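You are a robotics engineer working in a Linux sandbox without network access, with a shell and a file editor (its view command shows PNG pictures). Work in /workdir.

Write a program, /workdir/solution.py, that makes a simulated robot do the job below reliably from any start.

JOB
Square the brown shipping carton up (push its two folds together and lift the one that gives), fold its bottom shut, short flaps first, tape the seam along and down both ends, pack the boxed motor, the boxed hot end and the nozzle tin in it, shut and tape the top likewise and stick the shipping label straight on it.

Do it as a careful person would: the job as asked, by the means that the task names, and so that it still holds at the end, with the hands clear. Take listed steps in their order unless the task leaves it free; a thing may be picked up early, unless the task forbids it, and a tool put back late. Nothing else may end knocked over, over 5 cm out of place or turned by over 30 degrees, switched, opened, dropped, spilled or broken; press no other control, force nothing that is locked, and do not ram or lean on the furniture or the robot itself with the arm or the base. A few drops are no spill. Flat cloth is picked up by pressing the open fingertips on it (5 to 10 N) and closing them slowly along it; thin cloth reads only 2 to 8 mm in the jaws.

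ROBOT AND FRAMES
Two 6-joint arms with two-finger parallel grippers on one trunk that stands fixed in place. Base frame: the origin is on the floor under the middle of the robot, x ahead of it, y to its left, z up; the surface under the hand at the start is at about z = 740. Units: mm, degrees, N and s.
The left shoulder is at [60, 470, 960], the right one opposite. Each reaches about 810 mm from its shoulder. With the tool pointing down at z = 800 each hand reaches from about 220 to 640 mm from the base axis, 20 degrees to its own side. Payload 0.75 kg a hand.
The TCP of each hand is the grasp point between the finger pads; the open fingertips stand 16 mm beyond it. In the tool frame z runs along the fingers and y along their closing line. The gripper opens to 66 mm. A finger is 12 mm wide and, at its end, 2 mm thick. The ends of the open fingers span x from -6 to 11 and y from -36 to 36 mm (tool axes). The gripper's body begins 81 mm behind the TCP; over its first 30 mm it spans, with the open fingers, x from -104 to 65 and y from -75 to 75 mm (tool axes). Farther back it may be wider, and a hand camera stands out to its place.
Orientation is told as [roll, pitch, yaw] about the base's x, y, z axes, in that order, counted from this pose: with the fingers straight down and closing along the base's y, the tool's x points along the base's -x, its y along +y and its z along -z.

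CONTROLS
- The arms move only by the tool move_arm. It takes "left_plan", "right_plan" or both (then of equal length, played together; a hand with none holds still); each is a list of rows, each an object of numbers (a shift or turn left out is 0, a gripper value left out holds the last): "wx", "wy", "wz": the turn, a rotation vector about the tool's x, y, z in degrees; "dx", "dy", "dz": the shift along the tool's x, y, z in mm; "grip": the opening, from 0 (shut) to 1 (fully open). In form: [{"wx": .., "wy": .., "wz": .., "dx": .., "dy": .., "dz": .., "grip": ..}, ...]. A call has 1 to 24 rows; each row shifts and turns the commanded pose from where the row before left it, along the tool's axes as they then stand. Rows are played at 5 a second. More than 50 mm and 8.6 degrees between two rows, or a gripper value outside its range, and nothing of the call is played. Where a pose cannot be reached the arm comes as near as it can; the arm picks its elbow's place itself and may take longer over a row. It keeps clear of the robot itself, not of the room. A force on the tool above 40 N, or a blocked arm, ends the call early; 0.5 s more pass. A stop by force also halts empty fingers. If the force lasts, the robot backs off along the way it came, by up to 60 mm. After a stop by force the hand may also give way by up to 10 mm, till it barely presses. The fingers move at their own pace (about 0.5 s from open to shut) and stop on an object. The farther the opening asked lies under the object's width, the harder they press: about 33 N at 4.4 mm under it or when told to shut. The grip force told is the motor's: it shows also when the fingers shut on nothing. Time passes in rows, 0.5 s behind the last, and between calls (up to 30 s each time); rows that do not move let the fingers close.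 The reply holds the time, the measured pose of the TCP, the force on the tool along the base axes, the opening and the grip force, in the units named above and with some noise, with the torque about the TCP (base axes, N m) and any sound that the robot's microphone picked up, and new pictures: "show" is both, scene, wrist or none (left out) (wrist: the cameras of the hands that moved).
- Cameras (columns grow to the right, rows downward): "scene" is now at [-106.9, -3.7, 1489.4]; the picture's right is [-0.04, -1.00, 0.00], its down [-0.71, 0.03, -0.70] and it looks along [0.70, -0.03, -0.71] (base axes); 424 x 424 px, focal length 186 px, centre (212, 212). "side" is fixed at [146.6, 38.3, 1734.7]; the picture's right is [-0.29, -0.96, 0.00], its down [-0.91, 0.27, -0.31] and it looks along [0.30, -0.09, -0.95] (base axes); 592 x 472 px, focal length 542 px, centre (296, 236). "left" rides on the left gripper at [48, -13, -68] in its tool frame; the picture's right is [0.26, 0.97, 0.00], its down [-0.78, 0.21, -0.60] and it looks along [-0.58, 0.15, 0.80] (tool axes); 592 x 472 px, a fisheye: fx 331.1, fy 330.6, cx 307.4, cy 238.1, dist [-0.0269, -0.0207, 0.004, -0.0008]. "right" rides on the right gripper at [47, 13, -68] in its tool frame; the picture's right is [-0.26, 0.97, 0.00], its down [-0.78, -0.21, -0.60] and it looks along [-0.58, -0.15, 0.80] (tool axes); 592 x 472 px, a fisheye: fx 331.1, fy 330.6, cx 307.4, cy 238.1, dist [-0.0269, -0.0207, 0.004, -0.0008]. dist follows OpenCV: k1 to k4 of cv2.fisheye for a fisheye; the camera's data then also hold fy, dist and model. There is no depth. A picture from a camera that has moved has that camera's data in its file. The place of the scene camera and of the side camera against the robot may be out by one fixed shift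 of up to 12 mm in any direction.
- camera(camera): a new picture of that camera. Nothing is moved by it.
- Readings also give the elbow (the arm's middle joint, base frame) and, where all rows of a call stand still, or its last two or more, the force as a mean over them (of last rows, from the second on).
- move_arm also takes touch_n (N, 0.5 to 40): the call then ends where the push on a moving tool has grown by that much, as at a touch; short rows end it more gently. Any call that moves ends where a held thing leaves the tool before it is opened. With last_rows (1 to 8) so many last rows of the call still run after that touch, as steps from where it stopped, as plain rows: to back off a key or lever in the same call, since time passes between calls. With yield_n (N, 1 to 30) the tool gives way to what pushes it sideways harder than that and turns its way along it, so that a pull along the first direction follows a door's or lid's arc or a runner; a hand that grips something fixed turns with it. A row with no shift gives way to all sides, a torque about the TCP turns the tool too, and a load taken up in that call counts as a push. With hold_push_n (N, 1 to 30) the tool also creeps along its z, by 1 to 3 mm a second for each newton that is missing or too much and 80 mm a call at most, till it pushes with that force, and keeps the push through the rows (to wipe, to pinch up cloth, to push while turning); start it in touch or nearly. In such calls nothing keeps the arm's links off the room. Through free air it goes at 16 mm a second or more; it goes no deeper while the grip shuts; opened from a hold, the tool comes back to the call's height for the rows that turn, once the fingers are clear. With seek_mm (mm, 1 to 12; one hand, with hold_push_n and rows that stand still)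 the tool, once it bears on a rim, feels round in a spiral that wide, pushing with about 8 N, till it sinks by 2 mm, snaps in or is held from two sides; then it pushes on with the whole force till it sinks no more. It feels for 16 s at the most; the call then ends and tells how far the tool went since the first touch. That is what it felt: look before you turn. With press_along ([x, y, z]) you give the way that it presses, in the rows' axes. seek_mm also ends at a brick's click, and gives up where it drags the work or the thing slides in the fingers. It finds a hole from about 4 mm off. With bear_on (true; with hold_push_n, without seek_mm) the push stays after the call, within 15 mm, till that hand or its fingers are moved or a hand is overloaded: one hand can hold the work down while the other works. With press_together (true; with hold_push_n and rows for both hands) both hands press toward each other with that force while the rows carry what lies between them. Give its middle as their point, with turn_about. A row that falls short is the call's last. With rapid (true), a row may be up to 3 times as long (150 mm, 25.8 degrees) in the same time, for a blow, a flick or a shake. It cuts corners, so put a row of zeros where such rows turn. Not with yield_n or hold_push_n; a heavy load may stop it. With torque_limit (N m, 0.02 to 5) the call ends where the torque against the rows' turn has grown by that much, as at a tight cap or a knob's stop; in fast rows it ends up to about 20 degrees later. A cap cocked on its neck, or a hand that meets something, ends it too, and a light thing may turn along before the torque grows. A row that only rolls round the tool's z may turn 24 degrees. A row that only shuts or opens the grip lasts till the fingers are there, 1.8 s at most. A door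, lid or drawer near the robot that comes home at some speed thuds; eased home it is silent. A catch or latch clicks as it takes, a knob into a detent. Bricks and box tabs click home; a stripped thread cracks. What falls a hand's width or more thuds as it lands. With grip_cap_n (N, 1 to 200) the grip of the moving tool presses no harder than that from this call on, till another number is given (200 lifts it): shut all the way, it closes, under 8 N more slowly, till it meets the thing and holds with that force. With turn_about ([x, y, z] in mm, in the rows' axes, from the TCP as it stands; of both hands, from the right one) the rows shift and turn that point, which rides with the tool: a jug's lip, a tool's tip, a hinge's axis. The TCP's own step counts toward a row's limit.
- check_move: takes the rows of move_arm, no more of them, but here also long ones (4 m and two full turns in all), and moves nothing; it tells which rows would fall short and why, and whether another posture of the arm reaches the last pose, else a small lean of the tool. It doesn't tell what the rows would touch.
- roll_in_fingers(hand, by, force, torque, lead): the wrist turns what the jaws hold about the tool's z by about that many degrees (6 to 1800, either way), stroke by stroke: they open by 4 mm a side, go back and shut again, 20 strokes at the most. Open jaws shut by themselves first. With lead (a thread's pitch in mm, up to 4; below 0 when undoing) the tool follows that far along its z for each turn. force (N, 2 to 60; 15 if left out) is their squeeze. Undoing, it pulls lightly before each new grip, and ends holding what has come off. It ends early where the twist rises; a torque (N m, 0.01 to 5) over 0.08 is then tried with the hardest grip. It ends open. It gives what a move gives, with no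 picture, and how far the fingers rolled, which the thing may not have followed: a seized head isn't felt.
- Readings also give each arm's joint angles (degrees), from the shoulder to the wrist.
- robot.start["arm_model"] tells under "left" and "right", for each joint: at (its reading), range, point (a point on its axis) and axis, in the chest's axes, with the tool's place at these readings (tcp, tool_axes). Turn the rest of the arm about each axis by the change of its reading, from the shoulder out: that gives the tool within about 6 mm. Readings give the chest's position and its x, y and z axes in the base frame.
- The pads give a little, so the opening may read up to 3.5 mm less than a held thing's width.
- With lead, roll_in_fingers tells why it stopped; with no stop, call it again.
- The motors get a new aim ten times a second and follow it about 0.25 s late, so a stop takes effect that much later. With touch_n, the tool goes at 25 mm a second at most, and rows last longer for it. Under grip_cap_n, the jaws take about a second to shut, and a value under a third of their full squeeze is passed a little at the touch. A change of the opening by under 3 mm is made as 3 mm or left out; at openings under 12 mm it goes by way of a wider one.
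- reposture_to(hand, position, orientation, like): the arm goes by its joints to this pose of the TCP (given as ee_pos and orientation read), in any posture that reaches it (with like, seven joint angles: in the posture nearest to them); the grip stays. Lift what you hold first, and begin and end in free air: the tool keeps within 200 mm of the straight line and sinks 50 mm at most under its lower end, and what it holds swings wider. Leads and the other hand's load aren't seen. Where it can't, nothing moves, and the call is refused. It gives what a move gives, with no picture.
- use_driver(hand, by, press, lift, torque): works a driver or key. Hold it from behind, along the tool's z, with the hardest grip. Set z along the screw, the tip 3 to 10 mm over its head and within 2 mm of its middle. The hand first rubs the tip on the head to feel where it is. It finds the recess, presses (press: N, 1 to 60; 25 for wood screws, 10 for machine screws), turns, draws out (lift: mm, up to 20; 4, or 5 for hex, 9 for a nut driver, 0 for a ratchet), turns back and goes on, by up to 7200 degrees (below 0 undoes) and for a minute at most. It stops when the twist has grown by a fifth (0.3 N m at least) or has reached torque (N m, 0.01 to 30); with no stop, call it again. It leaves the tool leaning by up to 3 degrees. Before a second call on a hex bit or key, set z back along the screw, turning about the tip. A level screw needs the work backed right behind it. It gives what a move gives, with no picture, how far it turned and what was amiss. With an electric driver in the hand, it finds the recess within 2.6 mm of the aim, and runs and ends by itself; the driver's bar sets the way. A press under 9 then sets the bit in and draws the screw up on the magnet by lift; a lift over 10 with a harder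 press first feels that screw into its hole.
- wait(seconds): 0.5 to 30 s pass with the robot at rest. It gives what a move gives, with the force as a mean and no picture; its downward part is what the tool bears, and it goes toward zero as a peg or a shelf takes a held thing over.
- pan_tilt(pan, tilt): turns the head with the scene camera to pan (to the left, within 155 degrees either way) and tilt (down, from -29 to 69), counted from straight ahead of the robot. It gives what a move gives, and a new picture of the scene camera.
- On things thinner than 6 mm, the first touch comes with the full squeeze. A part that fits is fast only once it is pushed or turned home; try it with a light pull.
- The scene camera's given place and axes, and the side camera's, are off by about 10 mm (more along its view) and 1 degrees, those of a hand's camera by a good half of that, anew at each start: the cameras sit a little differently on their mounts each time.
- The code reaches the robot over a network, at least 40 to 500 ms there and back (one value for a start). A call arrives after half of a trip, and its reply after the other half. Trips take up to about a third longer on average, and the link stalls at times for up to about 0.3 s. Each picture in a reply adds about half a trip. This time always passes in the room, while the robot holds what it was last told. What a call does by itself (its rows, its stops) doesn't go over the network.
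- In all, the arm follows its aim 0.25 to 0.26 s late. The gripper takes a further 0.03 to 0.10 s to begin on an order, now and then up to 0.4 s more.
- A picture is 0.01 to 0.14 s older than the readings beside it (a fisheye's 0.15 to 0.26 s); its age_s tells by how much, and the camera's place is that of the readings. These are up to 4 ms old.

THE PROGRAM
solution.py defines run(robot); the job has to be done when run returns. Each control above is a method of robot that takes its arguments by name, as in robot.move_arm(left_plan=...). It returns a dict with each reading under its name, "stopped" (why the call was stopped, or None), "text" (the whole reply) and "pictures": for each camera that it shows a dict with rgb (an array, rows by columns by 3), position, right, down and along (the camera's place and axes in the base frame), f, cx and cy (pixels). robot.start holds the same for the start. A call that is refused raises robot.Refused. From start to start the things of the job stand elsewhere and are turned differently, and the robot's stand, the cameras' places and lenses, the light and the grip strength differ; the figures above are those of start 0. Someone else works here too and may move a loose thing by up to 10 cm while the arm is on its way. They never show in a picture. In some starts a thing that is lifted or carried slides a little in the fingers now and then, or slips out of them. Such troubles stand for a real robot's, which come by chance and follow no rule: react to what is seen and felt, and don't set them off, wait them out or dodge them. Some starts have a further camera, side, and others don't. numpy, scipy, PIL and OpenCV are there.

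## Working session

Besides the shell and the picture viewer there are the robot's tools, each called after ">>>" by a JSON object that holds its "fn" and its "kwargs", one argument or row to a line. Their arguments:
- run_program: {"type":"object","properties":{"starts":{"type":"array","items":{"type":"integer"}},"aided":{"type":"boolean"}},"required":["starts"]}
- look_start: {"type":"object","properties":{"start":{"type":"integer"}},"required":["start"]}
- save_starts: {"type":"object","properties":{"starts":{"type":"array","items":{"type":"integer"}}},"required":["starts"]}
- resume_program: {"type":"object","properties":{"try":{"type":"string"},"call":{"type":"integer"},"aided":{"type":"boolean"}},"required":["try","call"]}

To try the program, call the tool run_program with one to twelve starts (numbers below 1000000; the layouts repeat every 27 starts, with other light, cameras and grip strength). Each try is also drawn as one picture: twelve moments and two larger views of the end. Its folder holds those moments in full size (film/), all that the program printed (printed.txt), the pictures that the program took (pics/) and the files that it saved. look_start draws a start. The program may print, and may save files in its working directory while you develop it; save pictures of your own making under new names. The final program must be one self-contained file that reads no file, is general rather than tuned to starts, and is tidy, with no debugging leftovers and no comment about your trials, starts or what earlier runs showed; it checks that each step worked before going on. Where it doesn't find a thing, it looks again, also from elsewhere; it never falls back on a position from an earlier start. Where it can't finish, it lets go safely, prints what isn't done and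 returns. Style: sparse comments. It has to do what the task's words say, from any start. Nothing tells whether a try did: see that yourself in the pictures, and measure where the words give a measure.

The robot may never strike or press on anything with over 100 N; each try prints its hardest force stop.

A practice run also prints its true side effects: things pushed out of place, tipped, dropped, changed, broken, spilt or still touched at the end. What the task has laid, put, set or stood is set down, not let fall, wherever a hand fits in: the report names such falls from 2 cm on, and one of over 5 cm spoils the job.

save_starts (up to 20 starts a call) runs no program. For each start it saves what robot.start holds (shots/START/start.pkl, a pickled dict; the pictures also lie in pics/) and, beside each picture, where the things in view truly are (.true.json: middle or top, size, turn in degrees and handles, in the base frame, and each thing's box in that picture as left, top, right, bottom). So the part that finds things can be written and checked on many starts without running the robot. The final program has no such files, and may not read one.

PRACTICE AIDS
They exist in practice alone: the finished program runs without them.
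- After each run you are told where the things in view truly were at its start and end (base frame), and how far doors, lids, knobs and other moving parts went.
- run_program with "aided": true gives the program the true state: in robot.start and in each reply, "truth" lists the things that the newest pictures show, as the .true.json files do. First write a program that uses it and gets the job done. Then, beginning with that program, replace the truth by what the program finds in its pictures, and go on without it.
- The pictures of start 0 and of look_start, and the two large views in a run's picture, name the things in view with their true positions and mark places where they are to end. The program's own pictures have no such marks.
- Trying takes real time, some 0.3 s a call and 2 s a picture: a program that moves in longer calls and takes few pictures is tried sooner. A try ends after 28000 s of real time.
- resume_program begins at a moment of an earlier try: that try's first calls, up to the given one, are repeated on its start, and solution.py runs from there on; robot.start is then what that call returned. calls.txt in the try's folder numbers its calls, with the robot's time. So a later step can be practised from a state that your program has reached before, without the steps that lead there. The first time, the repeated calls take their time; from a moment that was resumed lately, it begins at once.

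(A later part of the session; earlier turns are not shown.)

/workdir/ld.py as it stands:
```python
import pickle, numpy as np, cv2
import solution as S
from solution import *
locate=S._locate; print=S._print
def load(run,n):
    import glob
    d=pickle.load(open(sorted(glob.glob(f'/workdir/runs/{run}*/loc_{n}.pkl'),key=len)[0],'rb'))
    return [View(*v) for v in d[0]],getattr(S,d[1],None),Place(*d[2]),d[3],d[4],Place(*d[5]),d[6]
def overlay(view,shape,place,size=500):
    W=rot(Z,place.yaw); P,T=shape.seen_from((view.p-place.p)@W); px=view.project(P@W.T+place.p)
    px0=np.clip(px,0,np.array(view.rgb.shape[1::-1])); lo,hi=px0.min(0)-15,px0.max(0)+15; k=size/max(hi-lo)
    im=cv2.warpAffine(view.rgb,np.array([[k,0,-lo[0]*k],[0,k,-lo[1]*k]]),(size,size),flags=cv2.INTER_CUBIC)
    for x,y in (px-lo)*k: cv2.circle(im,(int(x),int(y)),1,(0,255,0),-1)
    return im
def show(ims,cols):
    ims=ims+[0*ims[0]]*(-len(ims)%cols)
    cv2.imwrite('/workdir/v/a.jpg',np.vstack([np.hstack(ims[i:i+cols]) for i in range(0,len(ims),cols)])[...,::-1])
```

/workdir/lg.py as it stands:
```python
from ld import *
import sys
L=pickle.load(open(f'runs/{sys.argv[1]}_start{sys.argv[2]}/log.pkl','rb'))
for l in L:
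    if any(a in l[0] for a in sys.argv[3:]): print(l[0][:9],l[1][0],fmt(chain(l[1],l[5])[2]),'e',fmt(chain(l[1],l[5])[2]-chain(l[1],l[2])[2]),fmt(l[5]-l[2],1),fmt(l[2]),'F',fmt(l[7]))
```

```bash
cd /workdir && for s in 113 23 108; do ./py lg.py 109 $s dab stick_label | head -5 | cut -c1-130; done; grep -E "^64[3-9] " runs/109_start113/calls.txt | tr '\n' ';'; grep -E "SEE lying|TROUBLE" runs/109_start117/log.txt | cut -c1-120 | head -12; ./py lg.py 109 117 take_back touch_down | grep " r " | sed 's/\] \[[^F]*F/] F/' | head -30 | cut -c1-70 | paste - - 
```

```text
dab l [440 -33 910] e [-2 2 -2] [0.1 -0.5 1.2 -0.2 -0.6 0.2] [49 42 59 15 52 -30] F [-8 9 0]
dab l [400 -28 871] e [18 1 28] [-1.4 -2.3 -0.3 0.1 -1.1 -0.4] [54 40 76 15 39 -28] F [3 3 22]
dab l [445 -63 909] e [0 -2 -3] [0.1 0.7 -1.0 -0.1 0.5 -0.1] [54 47 51 -1 53 2] F [-9 10 0]
dab l [338 -56 865] e [2 -8 22] [0.3 -1.6 -0.8 -0.4 -0.1 0.2] [64 38 80 -10 36 18] F [-4 4 23]
dab l [442 -33 905] e [-0 2 -2] [-0.1 -0.1 0.6 -0.1 -0.1 0.2] [49 43 59 15 52 -30] F [-9 10 -1]
dab l [403 -28 870] e [21 2 31] [-1.6 -2.5 -0.5 -0.1 -1.0 -0.5] [54 40 76 15 39 -29] F [2 5 23]
stick_lab r [355 -63 868] e [2 5 9] [0.5 -0.7 -0.7 0.5 0.1 0.8] [38 38 122 133 70 -75] F [5 5 -2]
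stick_lab r [343 -116 869] e [-3 2 -1] [0.5 -0.0 0.1 0.2 -0.1 -0.2] [31 33 130 127 74 -77] F [4 3 -8]
stick_lab r [346 -116 971] e [1 2 1] [0.2 0.0 -0.3 0.1 -0.0 -0.2] [31 14 131 121 64 -60] F [-0 -1 -7]
dab l [439 -33 918] e [-1 1 1] [0.1 -0.2 0.2 -0.3 0.3 0.1] [49 42 59 15 53 -31] F [-8 9 0]
dab l [399 -30 875] e [19 -1 27] [-1.3 -1.6 -1.6 -0.1 -0.2 0.0] [54 39 77 15 40 -29] F [2 4 20]
stick_lab r [352 -64 873] e [1 2 4] [0.2 -0.2 -0.3 0.4 0.2 0.5] [38 36 123 133 69 -74] F [5 3 -4]
stick_lab r [341 -115 879] e [-3 0 -1] [0.2 0.1 0.3 -0.0 0.2 -0.2] [32 31 131 127 73 -76] F [5 3 -8]
stick_lab r [345 -113 980] e [1 3 0] [0.3 0.2 -0.5 0.1 -0.3 0.4] [32 12 131 121 62 -59] F [-2 0 -6]
643 1409.4 s camera;644 1411.4 s move_arm;645 1417.0 s move_arm;646 1420.1 s move_arm;647 1421.1 s move_arm;648 1422.3 s move_arm;649 1423.8 s move_arm;#20 SEE lying [434 -18 740] -85 [2] m0.36 T   a=2 c[435 -16 746] l-85/0 hz0.00
#36 SEE lying [519 6 740] -89 [2] m0.37 T   a=2 c[522 9 746] l-88/0 hz0.00
TROUBLE 50 the flap was not caught ['square_up:990', 'open_tube:936', 'take_back_flap:922']
#65 SEE lying [542 17 740] -80 [4] m0.37 T   a=2 c[543 20 746] l-80/-0 hz-0.00
#75 SEE lying [522 8 740] -88 [4] m0.36 T   a=2 c[524 11 746] l-88/0 hz0.00
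TROUBLE 89 the flap was not caught ['square_up:990', 'open_tube:936', 'take_back_flap:922']
#105 SEE lying [542 24 740] -78 [4] m0.38 T   a=2 c[543 27 746] l-78/0 hz0.00
#116 SEE lying [521 9 740] -89 [4] m0.37 T   a=2 c[523 12 746] l-89/0 hz0.00
TROUBLE 383 an arm was stopped in row 4 (left hand): the held thing left the tool ['pack_goods:1304', '<lambda>:1304', '
TROUBLE 412 an arm was stopped in row 4 (left hand): the held thing left the tool ['pack_goods:1304', '<lambda>:1304', '
take_back r [389 -83 844] e [-2 -3 -2] F [-0 1 3]	take_back r [383 -85 786] e [0 -1 -0] F [2 2 3]
touch_dow r [383 -85 783] e [0 -2 -1] F [-0 -4 4]	touch_dow r [384 -84 782] e [1 -1 1] F [-2 -6 4]
touch_dow r [383 -83 779] e [0 -0 1] F [-3 -6 6]	touch_dow r [383 -84 778] e [1 -0 3] F [-8 -11 13]
take_back r [389 -83 779] e [-0 -0 -1] F [-1 -2 -4]	take_back r [402 -85 790] e [-6 -0 -7] F [-0 2 -0]
take_back r [421 -111 788] e [-13 8 -10] F [0 10 -13]	take_back r [419 -117 767] e [-9 -0 -11] F [-5 -3 -4]
touch_dow r [429 -117 775] e [1 -0 1] F [-3 -5 6]	touch_dow r [429 -117 771] e [1 -0 2] F [-5 -5 9]
touch_dow r [429 -116 771] e [1 1 7] F [-11 -12 22]	take_back r [391 -81 844] e [-2 -2 -2] F [2 1 2]
take_back r [386 -84 786] e [-0 -3 -1] F [2 2 2]	touch_dow r [385 -82 784] e [-1 -0 0] F [-3 -7 5]
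touch_dow r [385 -81 781] e [-1 0 1] F [-3 -5 5]	touch_dow r [385 -80 779] e [-1 1 1] F [-3 -5 5]
touch_dow r [385 -81 778] e [-1 1 3] F [-8 -10 12]	take_back r [392 -82 779] e [-0 -1 -1] F [-2 -2 -4]
take_back r [405 -82 789] e [-6 1 -8] F [1 4 -3]	take_back r [425 -109 788] e [-12 8 -10] F [2 9 -14]
take_back r [423 -115 768] e [-9 0 -11] F [-6 -4 -4]	touch_dow r [433 -116 774] e [1 -1 1] F [-3 -4 6]
touch_dow r [433 -116 771] e [1 -1 2] F [-6 -6 10]	touch_dow r [434 -114 772] e [2 1 8] F [-10 -13 25]
take_back r [390 -80 844] e [-2 -2 -2] F [0 1 3]	take_back r [384 -82 785] e [-0 -3 -2] F [2 2 3]
touch_dow r [385 -80 783] e [1 -1 -0] F [-2 -6 5]	touch_dow r [385 -80 781] e [0 -1 0] F [-2 -6 5]
```

```bash
cd /workdir; for s in 108 111 113 115 116 117 119 120 121 23; do ./py lg.py 109 $s take_back | grep " r " | sed 's/\] \[[^F]*F/] F/' | tail -4 | cut -c13-70 | tr '\n' '|'; echo; done
```

```text
[383 -68 785] e [-0 1 0] F [-0 0 -6]|[397 -69 799] e [-5 2 -3] F [2 3 -1]|[418 -101 798] e [-8 5 -5] F [2 10 -12]|[420 -104 787] e [-1 0 3] F [-8 -9 2]|
[383 -70 781] e [-1 1 -1] F [-0 -0 -4]|[398 -71 798] e [-5 1 -1] F [-0 1 1]|[420 -104 793] e [-9 4 -6] F [1 9 -11]|[421 -107 783] e [-1 -1 2] F [-5 -6 0]|
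[380 -65 779] e [-4 3 -2] F [-3 -0 -3]|[394 -68 793] e [-9 2 -4] F [-2 0 2]|[420 -101 792] e [-8 5 -7] F [2 8 -11]|[420 -104 780] e [-2 -0 0] F [-8 -5 -1]|
[387 -66 781] e [1 1 2] F [1 4 -8]|[400 -68 794] e [-5 2 -1] F [0 3 0]|[423 -101 789] e [-8 4 -7] F [2 9 -13]|[424 -104 779] e [-1 -1 2] F [-7 -8 0]|
[386 -70 779] e [-4 3 -1] F [-2 1 -6]|[400 -71 791] e [-8 4 -5] F [-2 1 3]|[427 -108 790] e [-7 2 -7] F [3 8 -11]|[428 -109 780] e [0 -2 1] F [-7 -6 0]|
[386 -79 778] e [-4 1 -2] F [-3 -2 -4]|[404 -77 797] e [-6 4 0] F [-1 2 0]|[427 -110 794] e [-8 6 -4] F [3 9 -12]|[428 -112 784] e [-1 1 5] F [-9 -7 -1]|
[387 -70 779] e [-1 1 -2] F [-2 -0 -6]|[402 -69 795] e [-5 3 -2] F [-2 2 1]|[427 -103 792] e [-7 4 -6] F [4 8 -12]|[428 -106 783] e [1 -1 3] F [-9 -9 1]|
[380 -57 777] e [-3 1 -2] F [-1 -2 -5]|[395 -58 794] e [-7 2 -2] F [0 4 0]|[418 -92 790] e [-9 4 -6] F [2 8 -12]|[418 -95 779] e [-2 -1 1] F [-8 -8 -1]|
[380 -92 778] e [-1 -1 -2] F [-0 -2 -4]|[395 -88 799] e [-5 6 2] F [0 3 -0]|[417 -121 796] e [-7 9 -2] F [2 8 -13]|[415 -124 782] e [-3 3 3] F [-8 -6 -0]|
[381 -67 777] e [-3 1 -2] F [-3 -1 -4]|[396 -66 793] e [-7 3 -2] F [-2 2 2]|[421 -98 791] e [-8 7 -5] F [2 8 -11]|[421 -100 780] e [-2 3 2] F [-8 -8 -0]|
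```

```bash
cd /workdir && awk '/MARK square_up/{f=1} /MARK fold_shut/{f=0} f' runs/109_start108/log.txt | grep SEE | cut -c1-135; echo; awk '/MARK pack_goods/{f=1} /MARK fold_shut/{f=0} f' runs/109_start116/log.txt | grep SEE | cut -c1-150 | sed -E 's/[a-z]b=90 //g'; echo;  awk '/MARK square_up/{f=1} /MARK fold_shut/{f=0} f' runs/106_start15/log.txt | grep SEE | cut -c1-135; grep -h "^ gun" runs/109_start113/log.txt | sed 's/.*swz//; s/ w .*//' | tr '\n' ' '; for s in 108 111 115 116 117 119 120 121 23; do grep -h "^ gun" runs/109_start$s/log.txt | sed 's/.*swz\[//; s/\].*//' | awk '{printf "%s ",$2; if(NR%5==0) printf "| "}'; echo; done
```

```text
#103 SEE upside_ [392 18 740] -94 [88 -5 96 -2 96] m0.33 T  bb=-4 lb=94 rb=95 a=87 c[391 14 866] l-94/-0 hz-1.00
#131 SEE upside_ [396 9 740] -90 [88 26 90 44 89] m0.38 T  bb=42 fb=30 lb=87 rb=88 a=89 c[396 4 866] l-91/0 hz-1.00
#161 SEE upside_ [392 14 740] -91 [88 53 90 39 90] m0.36 T  bb=38 fb=50 ft=7 lb=89 rb=88 a=87 c[394 10 866] l-91/0 hz-1.00
#170 SEE upside_ [400 -39 740] -45 [88 56 90 39 89] m0.43 T  bb=38 fb=50 ft=7 lb=89 rb=88 a=87 c[399 -43 866] l-45/-0 hz-1.00
#181 SEE upside_ [402 -36 740] -44 [88 57 90 48 91] m0.41 T  bb=47 bt=2 fb=54 ft=5 lb=90 rb=90 a=87 c[402 -41 866] l-44/-0 hz-1.00

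#410 SEE upright [383 22 740] -86 [92 -27 84 -28 68] m0.47 T  bt=-27 ft=-28 lt=68 rt=84 a=88 c[387 20 792] l-86/-0 hz1.00
#419 SEE upright [377 27 740] -86 [93 -27 88 -28 72] m0.47 T  bt=-27 ft=-28 lt=72 rt=87 a=88 c[381 25 792] l-86/-0 hz1.00
#431 SEE upright [375 26 740] -86 [93 -27 90 -28 82] m0.46 T  bt=-27 ft=-28 lt=82 rt=90 a=87 c[379 23 792] l-86/0 hz1.00
#460 SEE upright [375 23 740] -87 [93 33 90 42 88] m0.46 T  bt=34 ft=41 lt=88 rt=90 a=87 c[378 21 792] l-87/-0 hz1.00
#470 SEE upright [402 -38 740] -47 [93 34 90 42 88] m0.48 T  bt=34 ft=41 lt=88 rt=90 a=87 c[406 -41 792] l-47/-0 hz1.00
#479 SEE upright [402 -38 740] -47 [93 48 91 48 89] m0.50 T  bt=46 ft=48 lt=89 rt=90 a=87 c[406 -41 792] l-47/-0 hz1.00

#104 SEE upside_ [384 18 740] -92 [87 -1 93 -5 93] m0.35 T  bb=-4 lb=94 rb=95 a=87 c[384 18 866] l-92/0 hz-1.00
#133 SEE upside_ [382 15 740] -90 [88 34 85 40 87] m0.37 T  bb=40 fb=34 lb=87 rb=88 a=88 c[381 15 866] l-90/0 hz-1.00
#142 SEE upside_ [401 -39 740] -45 [87 34 87 40 84] m0.40 T  bb=40 fb=34 lb=88 rb=88 a=87 c[400 -40 866] l-45/-0 hz-1.00
#153 SEE upside_ [416 -28 740] -36 [87 37 88 48 86] m0.39 T  bb=48 fb=40 lb=88 rb=89 a=87 c[416 -28 866] l-36/-0 hz-1.00
#163 SEE upside_ [402 -40 740] -42 [87 38 87 48 85] m0.41 T  bb=48 fb=40 lb=88 rb=89 a=87 c[401 -40 866] l-42/-0 hz-1.00
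#173 SEE upside_ [402 -41 740] -41 [87 44 88 51 85] m0.40 T  bb=50 bt=2 fb=46 lb=89 rb=89 a=87 c[402 -41 866] l-42/-0 hz-1.00
[-89 10 17] [-70 -2 11] [129 4 -7] [124 6 -68] [175 1 -73] [-84 -3 15] [-67 -9 11] [137 -19 -8] [130 -39 -65] [187 -41 -68] [-83 0 16] [-61 -2 11] [138 2 -10] [129 -10 -70] [187 -13 -73] -5 -1 4 9 12 | -3 -3 2 -18 -4 | 
7 -3 4 12 7 | 8 0 7 -6 -11 | 
2 -2 -6 1 -5 | -1 -11 0 -36 -11 | 
-1 -6 -8 -2 -4 | 2 -6 -2 5 -2 | 
-1 -4 -1 -1 -7 | -1 -7 1 -9 -14 | 
9 1 0 7 3 | 3 -4 4 -6 -7 | 
11 2 0 -1 -4 | 4 -5 5 -11 -11 | 
9 -0 -3 6 5 | 9 -2 4 7 -3 | 
18 10 8 12 6 | 3 -5 0 -15 -21 | 
```

```bash
cd /workdir; ls; wc -l src/*.py final.py; ls runs | tail -20
```

```text
__pycache__
ba.py
build.sh
cal
crop.py
dev.py
dry.py
dry_extra.py
ed.py
final.py
last.sh
ld.py
lg.py
mont.py
picat.py
pics
py
reg.py
runs
sfm.py
shots
sm.sh
solution.py
src
start0
t1.py
t10.py
t11.py
t12.py
t13.py
t14.py
t15.py
t16.py
t17.py
t18.py
t2.py
t20.py
t21.py
t22.py
t3.py
t30.py
t31.py
t32.py
t4.py
t40.py
t5.py
t6.py
t7.py
t8.py
t9.py
tv.py
v
vd.py
    45 src/base0.py
   128 src/bot1.py
   113 src/calib.py
    44 src/cam.py
   132 src/devrig.py
    52 src/exp.py
    52 src/exp_all.py
    23 src/exp_flip.py
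    21 src/exp_fold.py
    23 src/exp_gun.py
    14 src/exp_label.py
    23 src/exp_labtake.py
    22 src/exp_long.py
    63 src/exp_old1.py
    24 src/exp_sq.py
    25 src/exp_stand.py
    54 src/exp_tape15.py
   609 src/job.py
   129 src/kin.py
    19 src/main.py
   198 src/rig.py
   271 src/see.py
  1383 final.py
  3467 total
106_start25
106_start4
106_start6
107_start1
107_start13
107_start2
107_start24
107_start3
107_start6
108_start23
109_start108
109_start111
109_start113
109_start115
109_start116
109_start117
109_start119
109_start120
109_start121
109_start23
```

```bash
cd /workdir; cat src/main.py; sed -n 1,420p src/job.py
```

```text
def run(robot):
    job = Job(robot)
    steps = [('look over the bench', job.survey), ('square the carton up', job.square_up),
             ('fold the bottom shut', job.fold_shut), ('tape the bottom', job.tape_seam),
             ('turn the carton over', job.turn_over), ('pack the goods', job.pack_goods),
             ('fold the top shut', job.fold_shut), ('tape the top', job.tape_seam), ('stick the label on', job.label_carton)]
    try:
        while steps:
            steps[0][1]()
            del steps[0]
        print('The carton is packed, taped and labelled.')
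    except (Trouble, robot.Refused) as trouble:
        print(f'Not done: {", ".join(name for name, _ in steps)} ({trouble}).')
        with suppress(Trouble, robot.Refused):
            job.let_go()
    with suppress(Trouble, robot.Refused):
        job.park(*HANDS)


# ---------------------------------------------------------------- the job

STRAIGHT, SLANTED, TAPING = Place(A(395, 15, BENCH), -90), Place(A(403, -40, BENCH), -45), Place(A(395, -44, BENCH), -36)
GOODS = (Good('boxed motor', (72, 50, 42), (-0.3, 1, 0.3), 0, 14, -16),
         Good('boxed hot end', (96, 48, 30), (-0.5, 0, 0.5), 8, 16, 16),
         Good('nozzle tin', (53, 53, 24), (1, -0.7, -0.3), -68, -21, 0))
SKEW, FLAP = (80, 100), (-40, 110)
PIVOT = A(3, 0, 10)


def blade(c, s, turn, depth, z, tilt=57, width=66):
    """The pose with the lower fingertip at depth past the near edge of the lying carton."""
    R = aim(c.yaw + 90 + turn, tilt, -90)
    return Pose(c.at(s, depth - 126, z) - R @ A(2.5, width / 2 + 3, 16), R)


def between(a, b, t):
    return Place(a.p + (b.p - a.p) * t, a.yaw + wrap(b.yaw - a.yaw) * t)


class Job(Rig):
    def __init__(self, robot):
        super().__init__(robot)
        self.carton, self.model = Place(A(440, 0, BENCH), -88, (2,)), lying
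        self.gun, self.gun_rest, self.reach, self.droop = Place(A(380, -295, BENCH), 0), None, None, None
        self.board, self.flat = Place(A(445, 330, BENCH), -90), Place(A(520, 15, BENCH), -90)
        self.label = Place(A(410, -425, BENCH + 89), 0)
        self.taped, self.labelled, self.packed, self.views, self.loads = False, False, [], [], {}

    def both(self, pose, *steps, **options):
        return self.go(**{h: [pose(h, *step) for step in steps] for h in HANDS}, **options)

    def find(self, what, hands, target, far, tilt, fit, least):
        """Looks at the target, again from elsewhere if need be, until the fit is good."""
        for k, aside in enumerate((0 * X, A(30, 50, 30), A(-20, -50, 40))):
            self.go(**{h: vantage(h, target + aside, far, tilt) for h in hands}, swing=True, rest=2, grip=1)
            self.take_command(*hands)
            self.views = [self.look(camera) for camera in (*hands, 'scene')]
            found = fit(self.views, k)
            if found.match > least:
                return found
        raise Trouble(f'the {what} was not found')

    def watch(self, *hinges, rise=0):
        middle = np.clip(self.carton.p, A(390, -40, 0), A(470, 40, 0)) + (750 if self.model is lying else 850) * Z
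        self.carton = self.find('carton', HANDS, middle, 390, 20, lambda views, k: locate(
            views, self.model, self.carton, 120 + 30 * k, 28 + 20 * k, hinges, rise), 0.25)

    def watch_standing(self):
        self.watch(SKEW, *[FLAP] * (0 if self.taped else 4))

    def repeat(self, step, done, tries=3):
        """Takes the step until it is done, with a fresh look after any trouble."""
        reason = 'it did not come out as it should'
        for _ in range(tries):
            if done():
                return
            try:
                step()
            except Trouble as trouble:
                reason = trouble
                self.let_go()
                self.watch((0, 110), *[FLAP] * (0 if self.taped else len(self.carton.angles) - 1))
        if not done():
            raise Trouble(reason)

    def put_down(self, hand):
        """Sets what the hand carries down where it belongs."""
        place = self.loads.pop(hand)
        self.move(hand, place + 240 * Z, swing=True, speed=25)
        self.move(hand, place + 45 * Z, speed=25)
        self.move(hand, place + Z, speed=6)
        self.grip(hand, min(1, (self.width(hand) + 25) / 66), grip_cap_n=200)
        self.move(hand, place + 130 * Z, speed=25)

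    def let_go(self):
        self.loads = {h: place for h, place in self.loads.items() if self.width(h) > 15}
        for hand in HANDS:
            if hand not in self.loads:
                if self.shut[hand] and self.width(hand) > 1:
                    with suppress(Trouble):
                        self.touch_down(hand, 5, 150)
                self.withdraw(hand)
        for hand in list(self.loads):
            with suppress(Trouble):
                self.move(hand, self.pose(hand) + 90 * Z, speed=12)
            try:
                self.put_down(hand)
            except Trouble:
                self.withdraw(hand)

    def seize(self, hand, thing, shape, grasp, width, force):
        """Comes down on the thing, following it if it has moved, and checks that it sits rightly in the jaws."""
        def look_closely(degrees):
            return locate([self.look(hand)], shape, thing, 42, degrees * (len(shape().blocks) > 0), rise=1)

        self.move(hand, grasp(thing) + 42 * Z - 90 * grasp(thing).R[:, 2], swing=True, grip=1)
        for _ in range(4):
            self.move(hand, grasp(thing) + 42 * Z, speed=20)
            self.settle(hand)
            before, thing = thing, look_closely(12)
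            if thing.match < 0.3:
                raise Trouble('a thing was no longer where it had been seen')
            if thing.near(before, 5, 4):
                break
        self.move(hand, grasp(thing), speed=10)
        self.grip(hand, 0, grip_cap_n=force)
        held = look_closely(6)
        if abs(self.width(hand) - width) > 4.5 or held.match < 0.3 or abs((held.p - thing.p) @ self.pose(hand).R[:, 0]) > 13:
            self.grip(hand, 1, grip_cap_n=200)
            raise Trouble('a thing was not gripped well')
        self.loads[hand] = grasp(thing)
        return thing

    @property
    def top(self):
        return 179.0 if self.model is upside_down else 105.0

    # ------------------------------------------------------------ squaring up

    def level(self):
        """Finds the bench's height, and room to open the carton beside the board with the goods."""
        self.watch(rise=1)
        self.shift = (BENCH - self.carton.p[2]) * Z
        self.carton = self.carton._replace(p=self.carton.p + self.shift)
        self.board = self.find('order board', ['left'], self.board.p, 380, 0,
                               lambda views, k: locate(views, board_shape, self.board, 100, 25), 0.3)
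        room = (self.flat.at(-190, -12) - self.board.at(75, 0)) @ self.board.along
        self.flat = self.flat._replace(p=self.flat.at(np.clip(40 - room, 0, 35), 0))
        self.find_label()

    def slide_flat(self):
        def press(hand, c, z, force=0):
            s, height = (-160, 8) if hand == 'left' else (105, 12)
            return self.pressing(hand, tip(c.at(s, -20, height + z), aim(-40 * SIDE[hand], 10)), -force * Z)

        c = self.carton
        self.both(press, (c, 80), swing=True, grip=0)
        self.both(press, (c, 12))
        self.both(press, (c, 0, 6), speed=8)
        self.both(press, (between(c, self.flat, 0.5), 0, 6.5), (self.flat, 0, 7), speed=14)
        self.both(press, (self.flat, 90))
        self.carton = self.flat._replace(angles=c.angles)
        self.watch()

    def take_back_flap(self):
        """The left hand holds the carton down while the right works a finger under the top flap and pinches it."""
        def edge(s, depth, z, *more):
            return blade(c, s, 15, depth, z + floor, *more)

        c, floor = self.carton, 0
        hold = tip(c.at(-55, -20, 12), aim(-45, 10))
        self.go(left=hold + 80 * Z, right=edge(90, -18, 70, 45), swing=True, grip=1)
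        self.go(left=hold + 12 * Z, right=edge(90, -18, 8))
        self.settle(*HANDS)
        self.touch_down('right')
        floor = self.pose('right').p[2] + self.pose('right').R[2] @ A(2.5, 36, 16) - BENCH
        self.go(left=self.pressing('left', hold, -12 * Z), right=edge(90, -12, 2), speed=6)
        self.settle('right', within=1.2)
        self.move('right', edge(90, 8, 1.5), edge(90, 11, 9), edge(90, 13, 18, 66), speed=5)
        self.move('right', *[edge(125 if k % 2 else 80, 19 + 7 * k, 19, 68) for k in range(4)], speed=12)
        self.move('right', edge(120, 44, 28, 61, 3), grip=0, speed=8, rest=3)
        self.move('left', hold + 90 * Z)
        if not 1.2 < self.width('right') < 5:
            raise Trouble('the flap was not caught')

    def open_tube(self):
        """Pushes the left fold toward the right one while that side is lifted."""
        def push(a, force=0, gap=0, rise=0):
            lean = min(0.6 * a - 10, 46)
            pose = tip(c.at(-40 - 150 * cos(a) - gap, -12, 5 * abs(sin(lean)) + np.clip(a / 5 - 7, 0, 8) + rise), aim(c.yaw, lean))
            return self.pressing('left', pose, force * (c.along - 0.4 * Z))

        def lift(a, force=0):
            return self.pressing('right', blade(c, 130, 12, 36, max(28, 8 + 150 * sin(a)), min(90, 58 + 0.7 * a), 3), -force * c.along)

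        self.repeat(self.slide_flat, lambda: self.carton.near(self.flat, 15, 5) and self.carton.p[1] < self.flat.p[1] + 9)
        c = self.carton
        self.take_back_flap()
        self.move('right', lift(0), speed=10)
        self.move('left', push(0, 0, 19, 80), swing=True, grip=0.7)
        self.move('left', push(0, 0, 19, 20))
        self.settle('left', within=3)
        self.move('left', push(0, 0, 19, -3), push(0, 3, 0, -1), speed=8)
        steps = (15, 6), (22, 7), (30, 7), (45, 6), (60, 5), (75, 5), (90, 5), (100, 4.5)
        with suppress(Trouble):  # the span between the hands tells how far it got
            self.go(left=[push(*step) for step in steps], right=[lift(*step) for step in steps], speed=9)
        if not 120 < (self.pose('right').p - self.pose('left').p) @ c.along < 235:
            self.withdraw('left')
            self.move('right', lift(45), lift(0), speed=15)
            raise Trouble('the carton did not open')
        self.go(left=[push(65), push(40, 0, 0, 11), push(20, 0, 20, 150)], right=[lift(90)] * 3, speed=20)
        self.set_tube_down()

    def set_tube_down(self):
        c, start, end = self.carton, self.aimed('right'), A(425, -100, BENCH + 249)
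        self.park('left')
        path = []
        for k in (0, 15, 30, 45, 60, 75, 90):
            p = start.p + (end - start.p) * k / 90
            path.append(Pose(A(*p[:2], BENCH + 25 + 249 * sin(k) + 150 * cos(k)), rot(c.along, -k) @ start.R))
        self.move('right', *path, speed=20)
        down = Pose(end, path[-1].R)
        self.move('right', down - 6 * Z, speed=8)
        self.grip('right', 0.5)
        self.move('right', down.about(end, rot(heading(-45), 15)) + 45 * Z, speed=15)
        self.move('right', self.aimed('right') + A(-50, -70, 30))
        self.model = upside_down
        self.carton = Place(A(*end[:2], BENCH) - 45 * c.along - 75 * heading(c.yaw + 50), c.yaw, (50, 0, 0, 0, 0))
        self.watch((25, 100))

    def push_folds_together(self):
        """Holds the long flaps next to the two folds and pushes them on past square, since the card springs back."""
        def pinch(hand, c, skew, force=0, rise=0):
            arm = -SIDE[hand] * (72 * c.along + 76.5 * heading(c.yaw + skew))
            pose = Pose(c.p + arm + (241 + rise) * Z, aim(c.yaw + 90 - 90 * SIDE[hand], 43))
            return self.pressing(hand, pose, -force * unit(arm))

        c, skew = self.carton, self.carton.angles[0]
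        self.both(pinch, (c, skew, 0, 60), swing=True, grip=0.42)
        self.settle(*HANDS, within=3)
        self.both(pinch, (c, skew), speed=15)
        self.both(pinch, (c, skew), grip=0, rest=2)
        self.both(pinch, *[(STRAIGHT, a, a / 24) for a in np.linspace(skew + 25, 137, 5)], speed=14, rest=2)
        self.both(pinch, (STRAIGHT, 110, 2), (STRAIGHT, 82), speed=16)
        self.both(pinch, (STRAIGHT, 82), grip=0.5, rest=1)
        self.both(pinch, (STRAIGHT, 82, 0, 60))
        self.carton = STRAIGHT._replace(angles=(80, *c.angles[1:]))
        self.watch((25, 105))

    def square_up(self):
        self.level()
        self.repeat(self.open_tube, lambda: self.model is upside_down, 4)
        self.repeat(self.push_folds_together, lambda: self.carton.angles[0] > 72)

    def turn_to(self, goal):
        def astride(hand, c, gap=0, force=0, rise=0):
            """Open fingers on either side of an upright edge."""
            k, askew = SIDE[hand], np.clip(-45 - c.yaw, -20, 20)
            inward = k * heading(c.yaw - 40)
            point = c.at(k * (23 * cos(45 + askew) - 113.5), k * (78.5 - 23 * sin(45 + askew)), self.top - 30 + rise)
            pose = tip(point - (3 + gap) * inward, aim(c.yaw + askew + 45 - 90 * k, 30))
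            return self.pressing(hand, pose, force * inward, point)

        def turn_carton():
            c = self.carton
            self.both(astride, (c, 45, 0, 110), swing=True, grip=0.7)
            self.both(astride, (c, 45))
            self.both(astride, *[(between(c, goal, t), 0, 1.5) for t in np.linspace(0, 1, 5)], speed=14)
            self.both(astride, (goal, 45), speed=20)
            self.both(astride, (goal, 45, 0, 110))
            self.carton = goal._replace(angles=c.angles)
            self.watch_standing()

        self.repeat(turn_carton, lambda: self.carton.near(goal, 16, 4.5))

    # ------------------------------------------------------------ folding

    def bend_in(self, hinge, out, lean, force, start):
        """Bends two opposite flaps in at once, each with the pad of the outer finger."""
        def with_pad(hand, share, push=0, rise=0):
            f = np.interp(share, (-1, 0, 1), (min(start[hand], 1.4 * start[hand]) - 10, start[hand] - 5, 90))
            face, R = out[hand] * cos(f) + Z * sin(f), rot(np.cross(Z, out[hand]), 25) @ lean[hand]
            point = hinge[hand] + 58 * (Z * cos(f) - out[hand] * sin(f)) + CARD * face + rise * Z
            return self.pressing(hand, tip(point - 15 * np.sign(out[hand] @ R[:, 1]) * R[:, 1], R), -push * face)

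        self.both(with_pad, (-1, 0, 75), swing=True, grip=0.45)
        self.both(with_pad, (-1, 0, 30))
        self.settle(*HANDS, within=3)
        self.both(with_pad, (-1,), *[(share, min(force, 19 * share)) for share in np.linspace(0, 1, 7)], speed=9, rest=1)
        self.both(with_pad, (0.75,), (0.45,), (0.45, 0, 70), speed=20)

    def fold_short_flaps(self):
        """Folds them so far in that they spring back no higher than about level."""
        def with_tip(hand, f, rise=0):
            R = rot(c.across, -SIDE[hand] * max(0, 150 - f) / 4) @ aim(c.yaw + 90, 15)
            return tip(hinge[hand] + 15 * c.across + 42 * (Z * cos(f) - out[hand] * sin(f)) + rise * Z, R)

        c = self.carton
        out = {h: -SIDE[h] * c.along for h in HANDS}
        hinge = {h: c.at(-110 * SIDE[h], 0.8 * (c.angles[0] - 90) * SIDE[h], self.top - 7) for h in HANDS}
        if min(c.angles[2::2]) < 35:
            self.bend_in(hinge, out, {h: aim(c.yaw + 90, 10) for h in HANDS}, 5, dict(left=c.angles[4], right=c.angles[2]))
        self.both(with_tip, (55, 80), swing=True, grip=0)
        self.both(with_tip, (55, 15))
        self.settle(*HANDS, within=3)
        self.both(with_tip, *[(f, -5) for f in (70, 85, 100, 115, 130)], (150,), (170,), speed=8, rest=2)
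        self.both(with_tip, (150,), (120,), (90,), (55, 20), (55, 85), speed=25)
        self.carton = c._replace(angles=(90, c.angles[1], 92, c.angles[3], 92))
        self.watch((40, 120), FLAP, FLAP, FLAP, FLAP)

    def trap_short_flaps(self):
        """Holds both down with the flanks of the open right fingers, and turns the long flaps over them by their corners."""
        def pinch(hand, f, back=0, rise=0):
            k = SIDE[hand]
            point = c.at(-k * (88 + back), k * (76.7 - 60 * sin(f)), self.top - 2 + 60 * cos(f) + rise)
            return Pose(point, rot(c.along, k * f) @ aim(c.yaw + 90 - 90 * k, 78, 180))

        def wedge(z, lean=14):
            return tip(c.p - 40 * heading(c.yaw + c.angles[0]) + (self.top + z) * Z, aim(c.yaw + 90, lean, 180))

        def turn_in(hand, f, to):
            self.move(hand, pinch(hand, f, 60, 70), swing=True, grip=0.8)
            self.move(hand, pinch(hand, f, 60))
            self.settle(hand, within=2.5)
            self.move(hand, pinch(hand, f), speed=15)
            self.grip(hand, 0)
            self.move(hand, *[pinch(hand, a, 0, -2) for a in np.linspace(f + 15, to, 5)], speed=20, rest=2)

        c = self.carton
        self.move('right', wedge(105, 32), swing=True, grip=1)
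        self.move('right', wedge(30))
        self.settle('right')
        self.move('right', wedge(-22), speed=8)
        turn_in('left', c.angles[3], 78)
        self.grip('right', 0.4)
        self.move('right', wedge(30), wedge(105, 32), wedge(105, 32) + 200 * c.along, speed=25)
        turn_in('right', c.angles[1], 70)
        self.both(pinch, (60,), (43,), speed=25)
        self.both(pinch, (43,), grip=0.25, rest=2)
        self.both(pinch, (43, 60), (43, 70, 90), speed=20)
        self.carton = c._replace(angles=(c.angles[0], 38, 90, 38, 90))
        self.watch_standing()

    def fold_long_flaps(self):
        self.turn_to(SLANTED)
        c = self.carton
        self.bend_in({h: c.at(-11 * SIDE[h], 75 * SIDE[h], self.top - CARD) for h in HANDS}, {h: SIDE[h] * c.across for h in HANDS},
                     {h: aim(c.yaw + 90 - 90 * SIDE[h], 30) for h in HANDS}, 9, dict(left=c.angles[3], right=c.angles[1]))
        self.carton = c._replace(angles=(c.angles[0], 50, c.angles[2], 50, c.angles[4]))
        self.watch_standing()

    def fold_shut(self):
        self.repeat(self.fold_short_flaps, lambda: min(self.carton.angles[2::2]) > 76)
        self.repeat(self.trap_short_flaps, lambda: min(self.carton.angles[1::2]) > 27)
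        self.repeat(self.fold_long_flaps, lambda: min(self.carton.angles[1::2]) > 42)

    # ------------------------------------------------------------ taping

    def take_gun(self):
        def grasp(at, most=17):
            """A little aside where the label feeder stands close by."""
            R = aim(min(at.yaw, bearing('right', at.at(*HANDLE)) - 7), 40, 180)
            aside = np.clip(145 - (at.p - self.label.p) @ self.label.across, 0, most)
            return Pose(at.at(*HANDLE) + aside * at.across + 11 * R[:, 2], R)

        self.gun = self.find('tape gun', ['right'], self.gun.at(95, 0, 50), 300, 0,
                             lambda views, k: locate(views, gun_shape, self.gun, 120, 30 + 70 * k), 0.33)
        self.gun = self.seize('right', self.gun, gun_shape, grasp, 22, 200)
        take = grasp(self.gun, 0)
        self.loads['right'] = self.gun_rest = self.gun_rest or grasp(self.gun)
        self.reach, self.droop = (self.gun.at(*ROLLER) - take.p - take.R @ PIVOT) @ rot(Z, self.gun.yaw), 44
        self.move('right', grasp(self.gun) + 40 * Z, speed=8)
        self.move('right', take + 42 * Z - 90 * take.R[:, 2], take + 280 * Z, speed=20)

    def roller(self, point, way, lean, forward=0, down=0):
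        """The right hand's pose with the gun's roller at the point, headed that way and pressing with these forces."""
        G = frame(np.cross(Z, way), way * sin(lean) - Z * cos(lean))
        R = G @ aim(0, self.droop, 180)
        return self.pressing('right', Pose(point - G @ self.reach - R @ PIVOT, R), forward * way - down * Z, point)

    def seat_gun(self):
        """Stands the gun on its roller and turns the fingers on the handle to the angle that reaches the whole seam."""
        point, way = self.gun.at(100, 10, BOARD + 12), heading(110)
        self.move('right', self.roller(point + 170 * Z, way, -10), swing=True, speed=25)
        self.move('right', self.roller(point + 20 * Z, way, -10), speed=25)
        for self.droop in (self.droop, 34):
            self.move('right', self.roller(point, way, -10, 0, 12), speed=8)
        self.move('right', self.roller(point + 220 * Z, way, -10), speed=25)
        self.gauge_gun()

    def gauge_gun(self):
        """Sees how the gun has settled in the fingers."""
        self.move('right', self.roller(self.carton.at(165, 0, self.top + 40), -self.carton.along, 0), swing=True, speed=25)
        p, R = self.pose('right')
        pivot, G = p + R @ PIVOT, R @ aim(0, self.droop, 180).T
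        self.move('left', vantage('left', pivot + 90 * G[:, 0], 320, 52), swing=True, grip=1, rest=2)
        W = G @ rot(X, 90)
        views = [View(v.pic, (v.p - pivot) @ W, W.T @ v.R, v.mask) for v in map(self.look, ('left', 'right', 'scene'))]
        found = locate(views, held_gun_shape, Place((self.reach + HANDLE - ROLLER) @ rot(X, 90), 0), 21, 25, rise=1)
        if found.match < 0.23 or self.width('right') < 17:
            raise Trouble('the tape gun does not sit well in the hand')
        self.reach, self.droop = found.p @ rot(Z, found.yaw) @ rot(X, -90) + ROLLER - HANDLE, self.droop - found.yaw

    def run_tape(self):
        """Rolls up one end, along the seam and down the other, steering against the way the gun gives in the jaws."""
        def roll(*steps, speed=8, rest=0):
            poses = [self.roller(c.at(-s, t, self.top + z), -c.along, *more) for s, t, z, *more in steps]
            self.move('right', *poses, speed=speed, rest=rest)

        def hold(s, t, turn, tilt, rise, force=0):
            return self.pressing('left', tip(c.at(s, t, self.top + rise), aim(c.yaw + turn, tilt)), -force * Z)

        c, end, astride, beside = self.carton, 110 + CARD + 12, (-50, 0, 0, 35), (0, 58, -55, 55)
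        self.move('left', hold(*astride, 100), swing=True, grip=0.85)
        self.move('left', hold(*astride, 60))
        self.settle('left')
        self.move('left', hold(*astride, 20, 10), hold(*astride, 0, 13 if self.packed else 15), speed=6)
        roll((-end - 35, 0, 0, 0), (-end - 25, -6, -52, 8), speed=15)
        self.settle('right')
        roll((-end, -7, -52, 8, 5), (-end, -10, 0, 8, 6.5), (-end + 4, -10, 24, 4, 3), speed=6)
        roll((-103, -4, 12, 0, 0, 10), (-55, 3, 12, -8, 0, 14))
        self.move('left', hold(*astride, 30), hold(*beside, 30), grip=0.3, speed=20)
        self.move('left', hold(*beside, 0, 15), speed=10)
        roll((100, 5, 12, -15, 0, 12), (110, 5, 12, -45, 0, 6), (end + 12, 5, 10, -58, 0, 4), (end + 8, 5, -2, -62))
        roll((end, 10, 0, -62, -4.5), (end, 14, -48, -62, -6.5), speed=6, rest=1)
        roll((end + 30, 11, -45, -45), speed=6)
        roll((end + 45, 0, -40, -10), (end + 45, 0, 40, 0), speed=15)
        self.move('left', hold(*beside, 70))
        self.park('left')
        roll((-100, 0, 50, 0), speed=25)

    def seam_is_taped(self):
        """Looks for the tape's two edges all along the seam and down either end."""
        def taped(view, middle, normal):
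            points = np.array([patch(middle + t * c.across, 3 * np.cross(normal, c.across), 2 * c.across).reshape(-1, 3)
                               for t in (-17, 17, -31, 31)])
            light = np.log(view.sample(points).mean(1) + 4)
```

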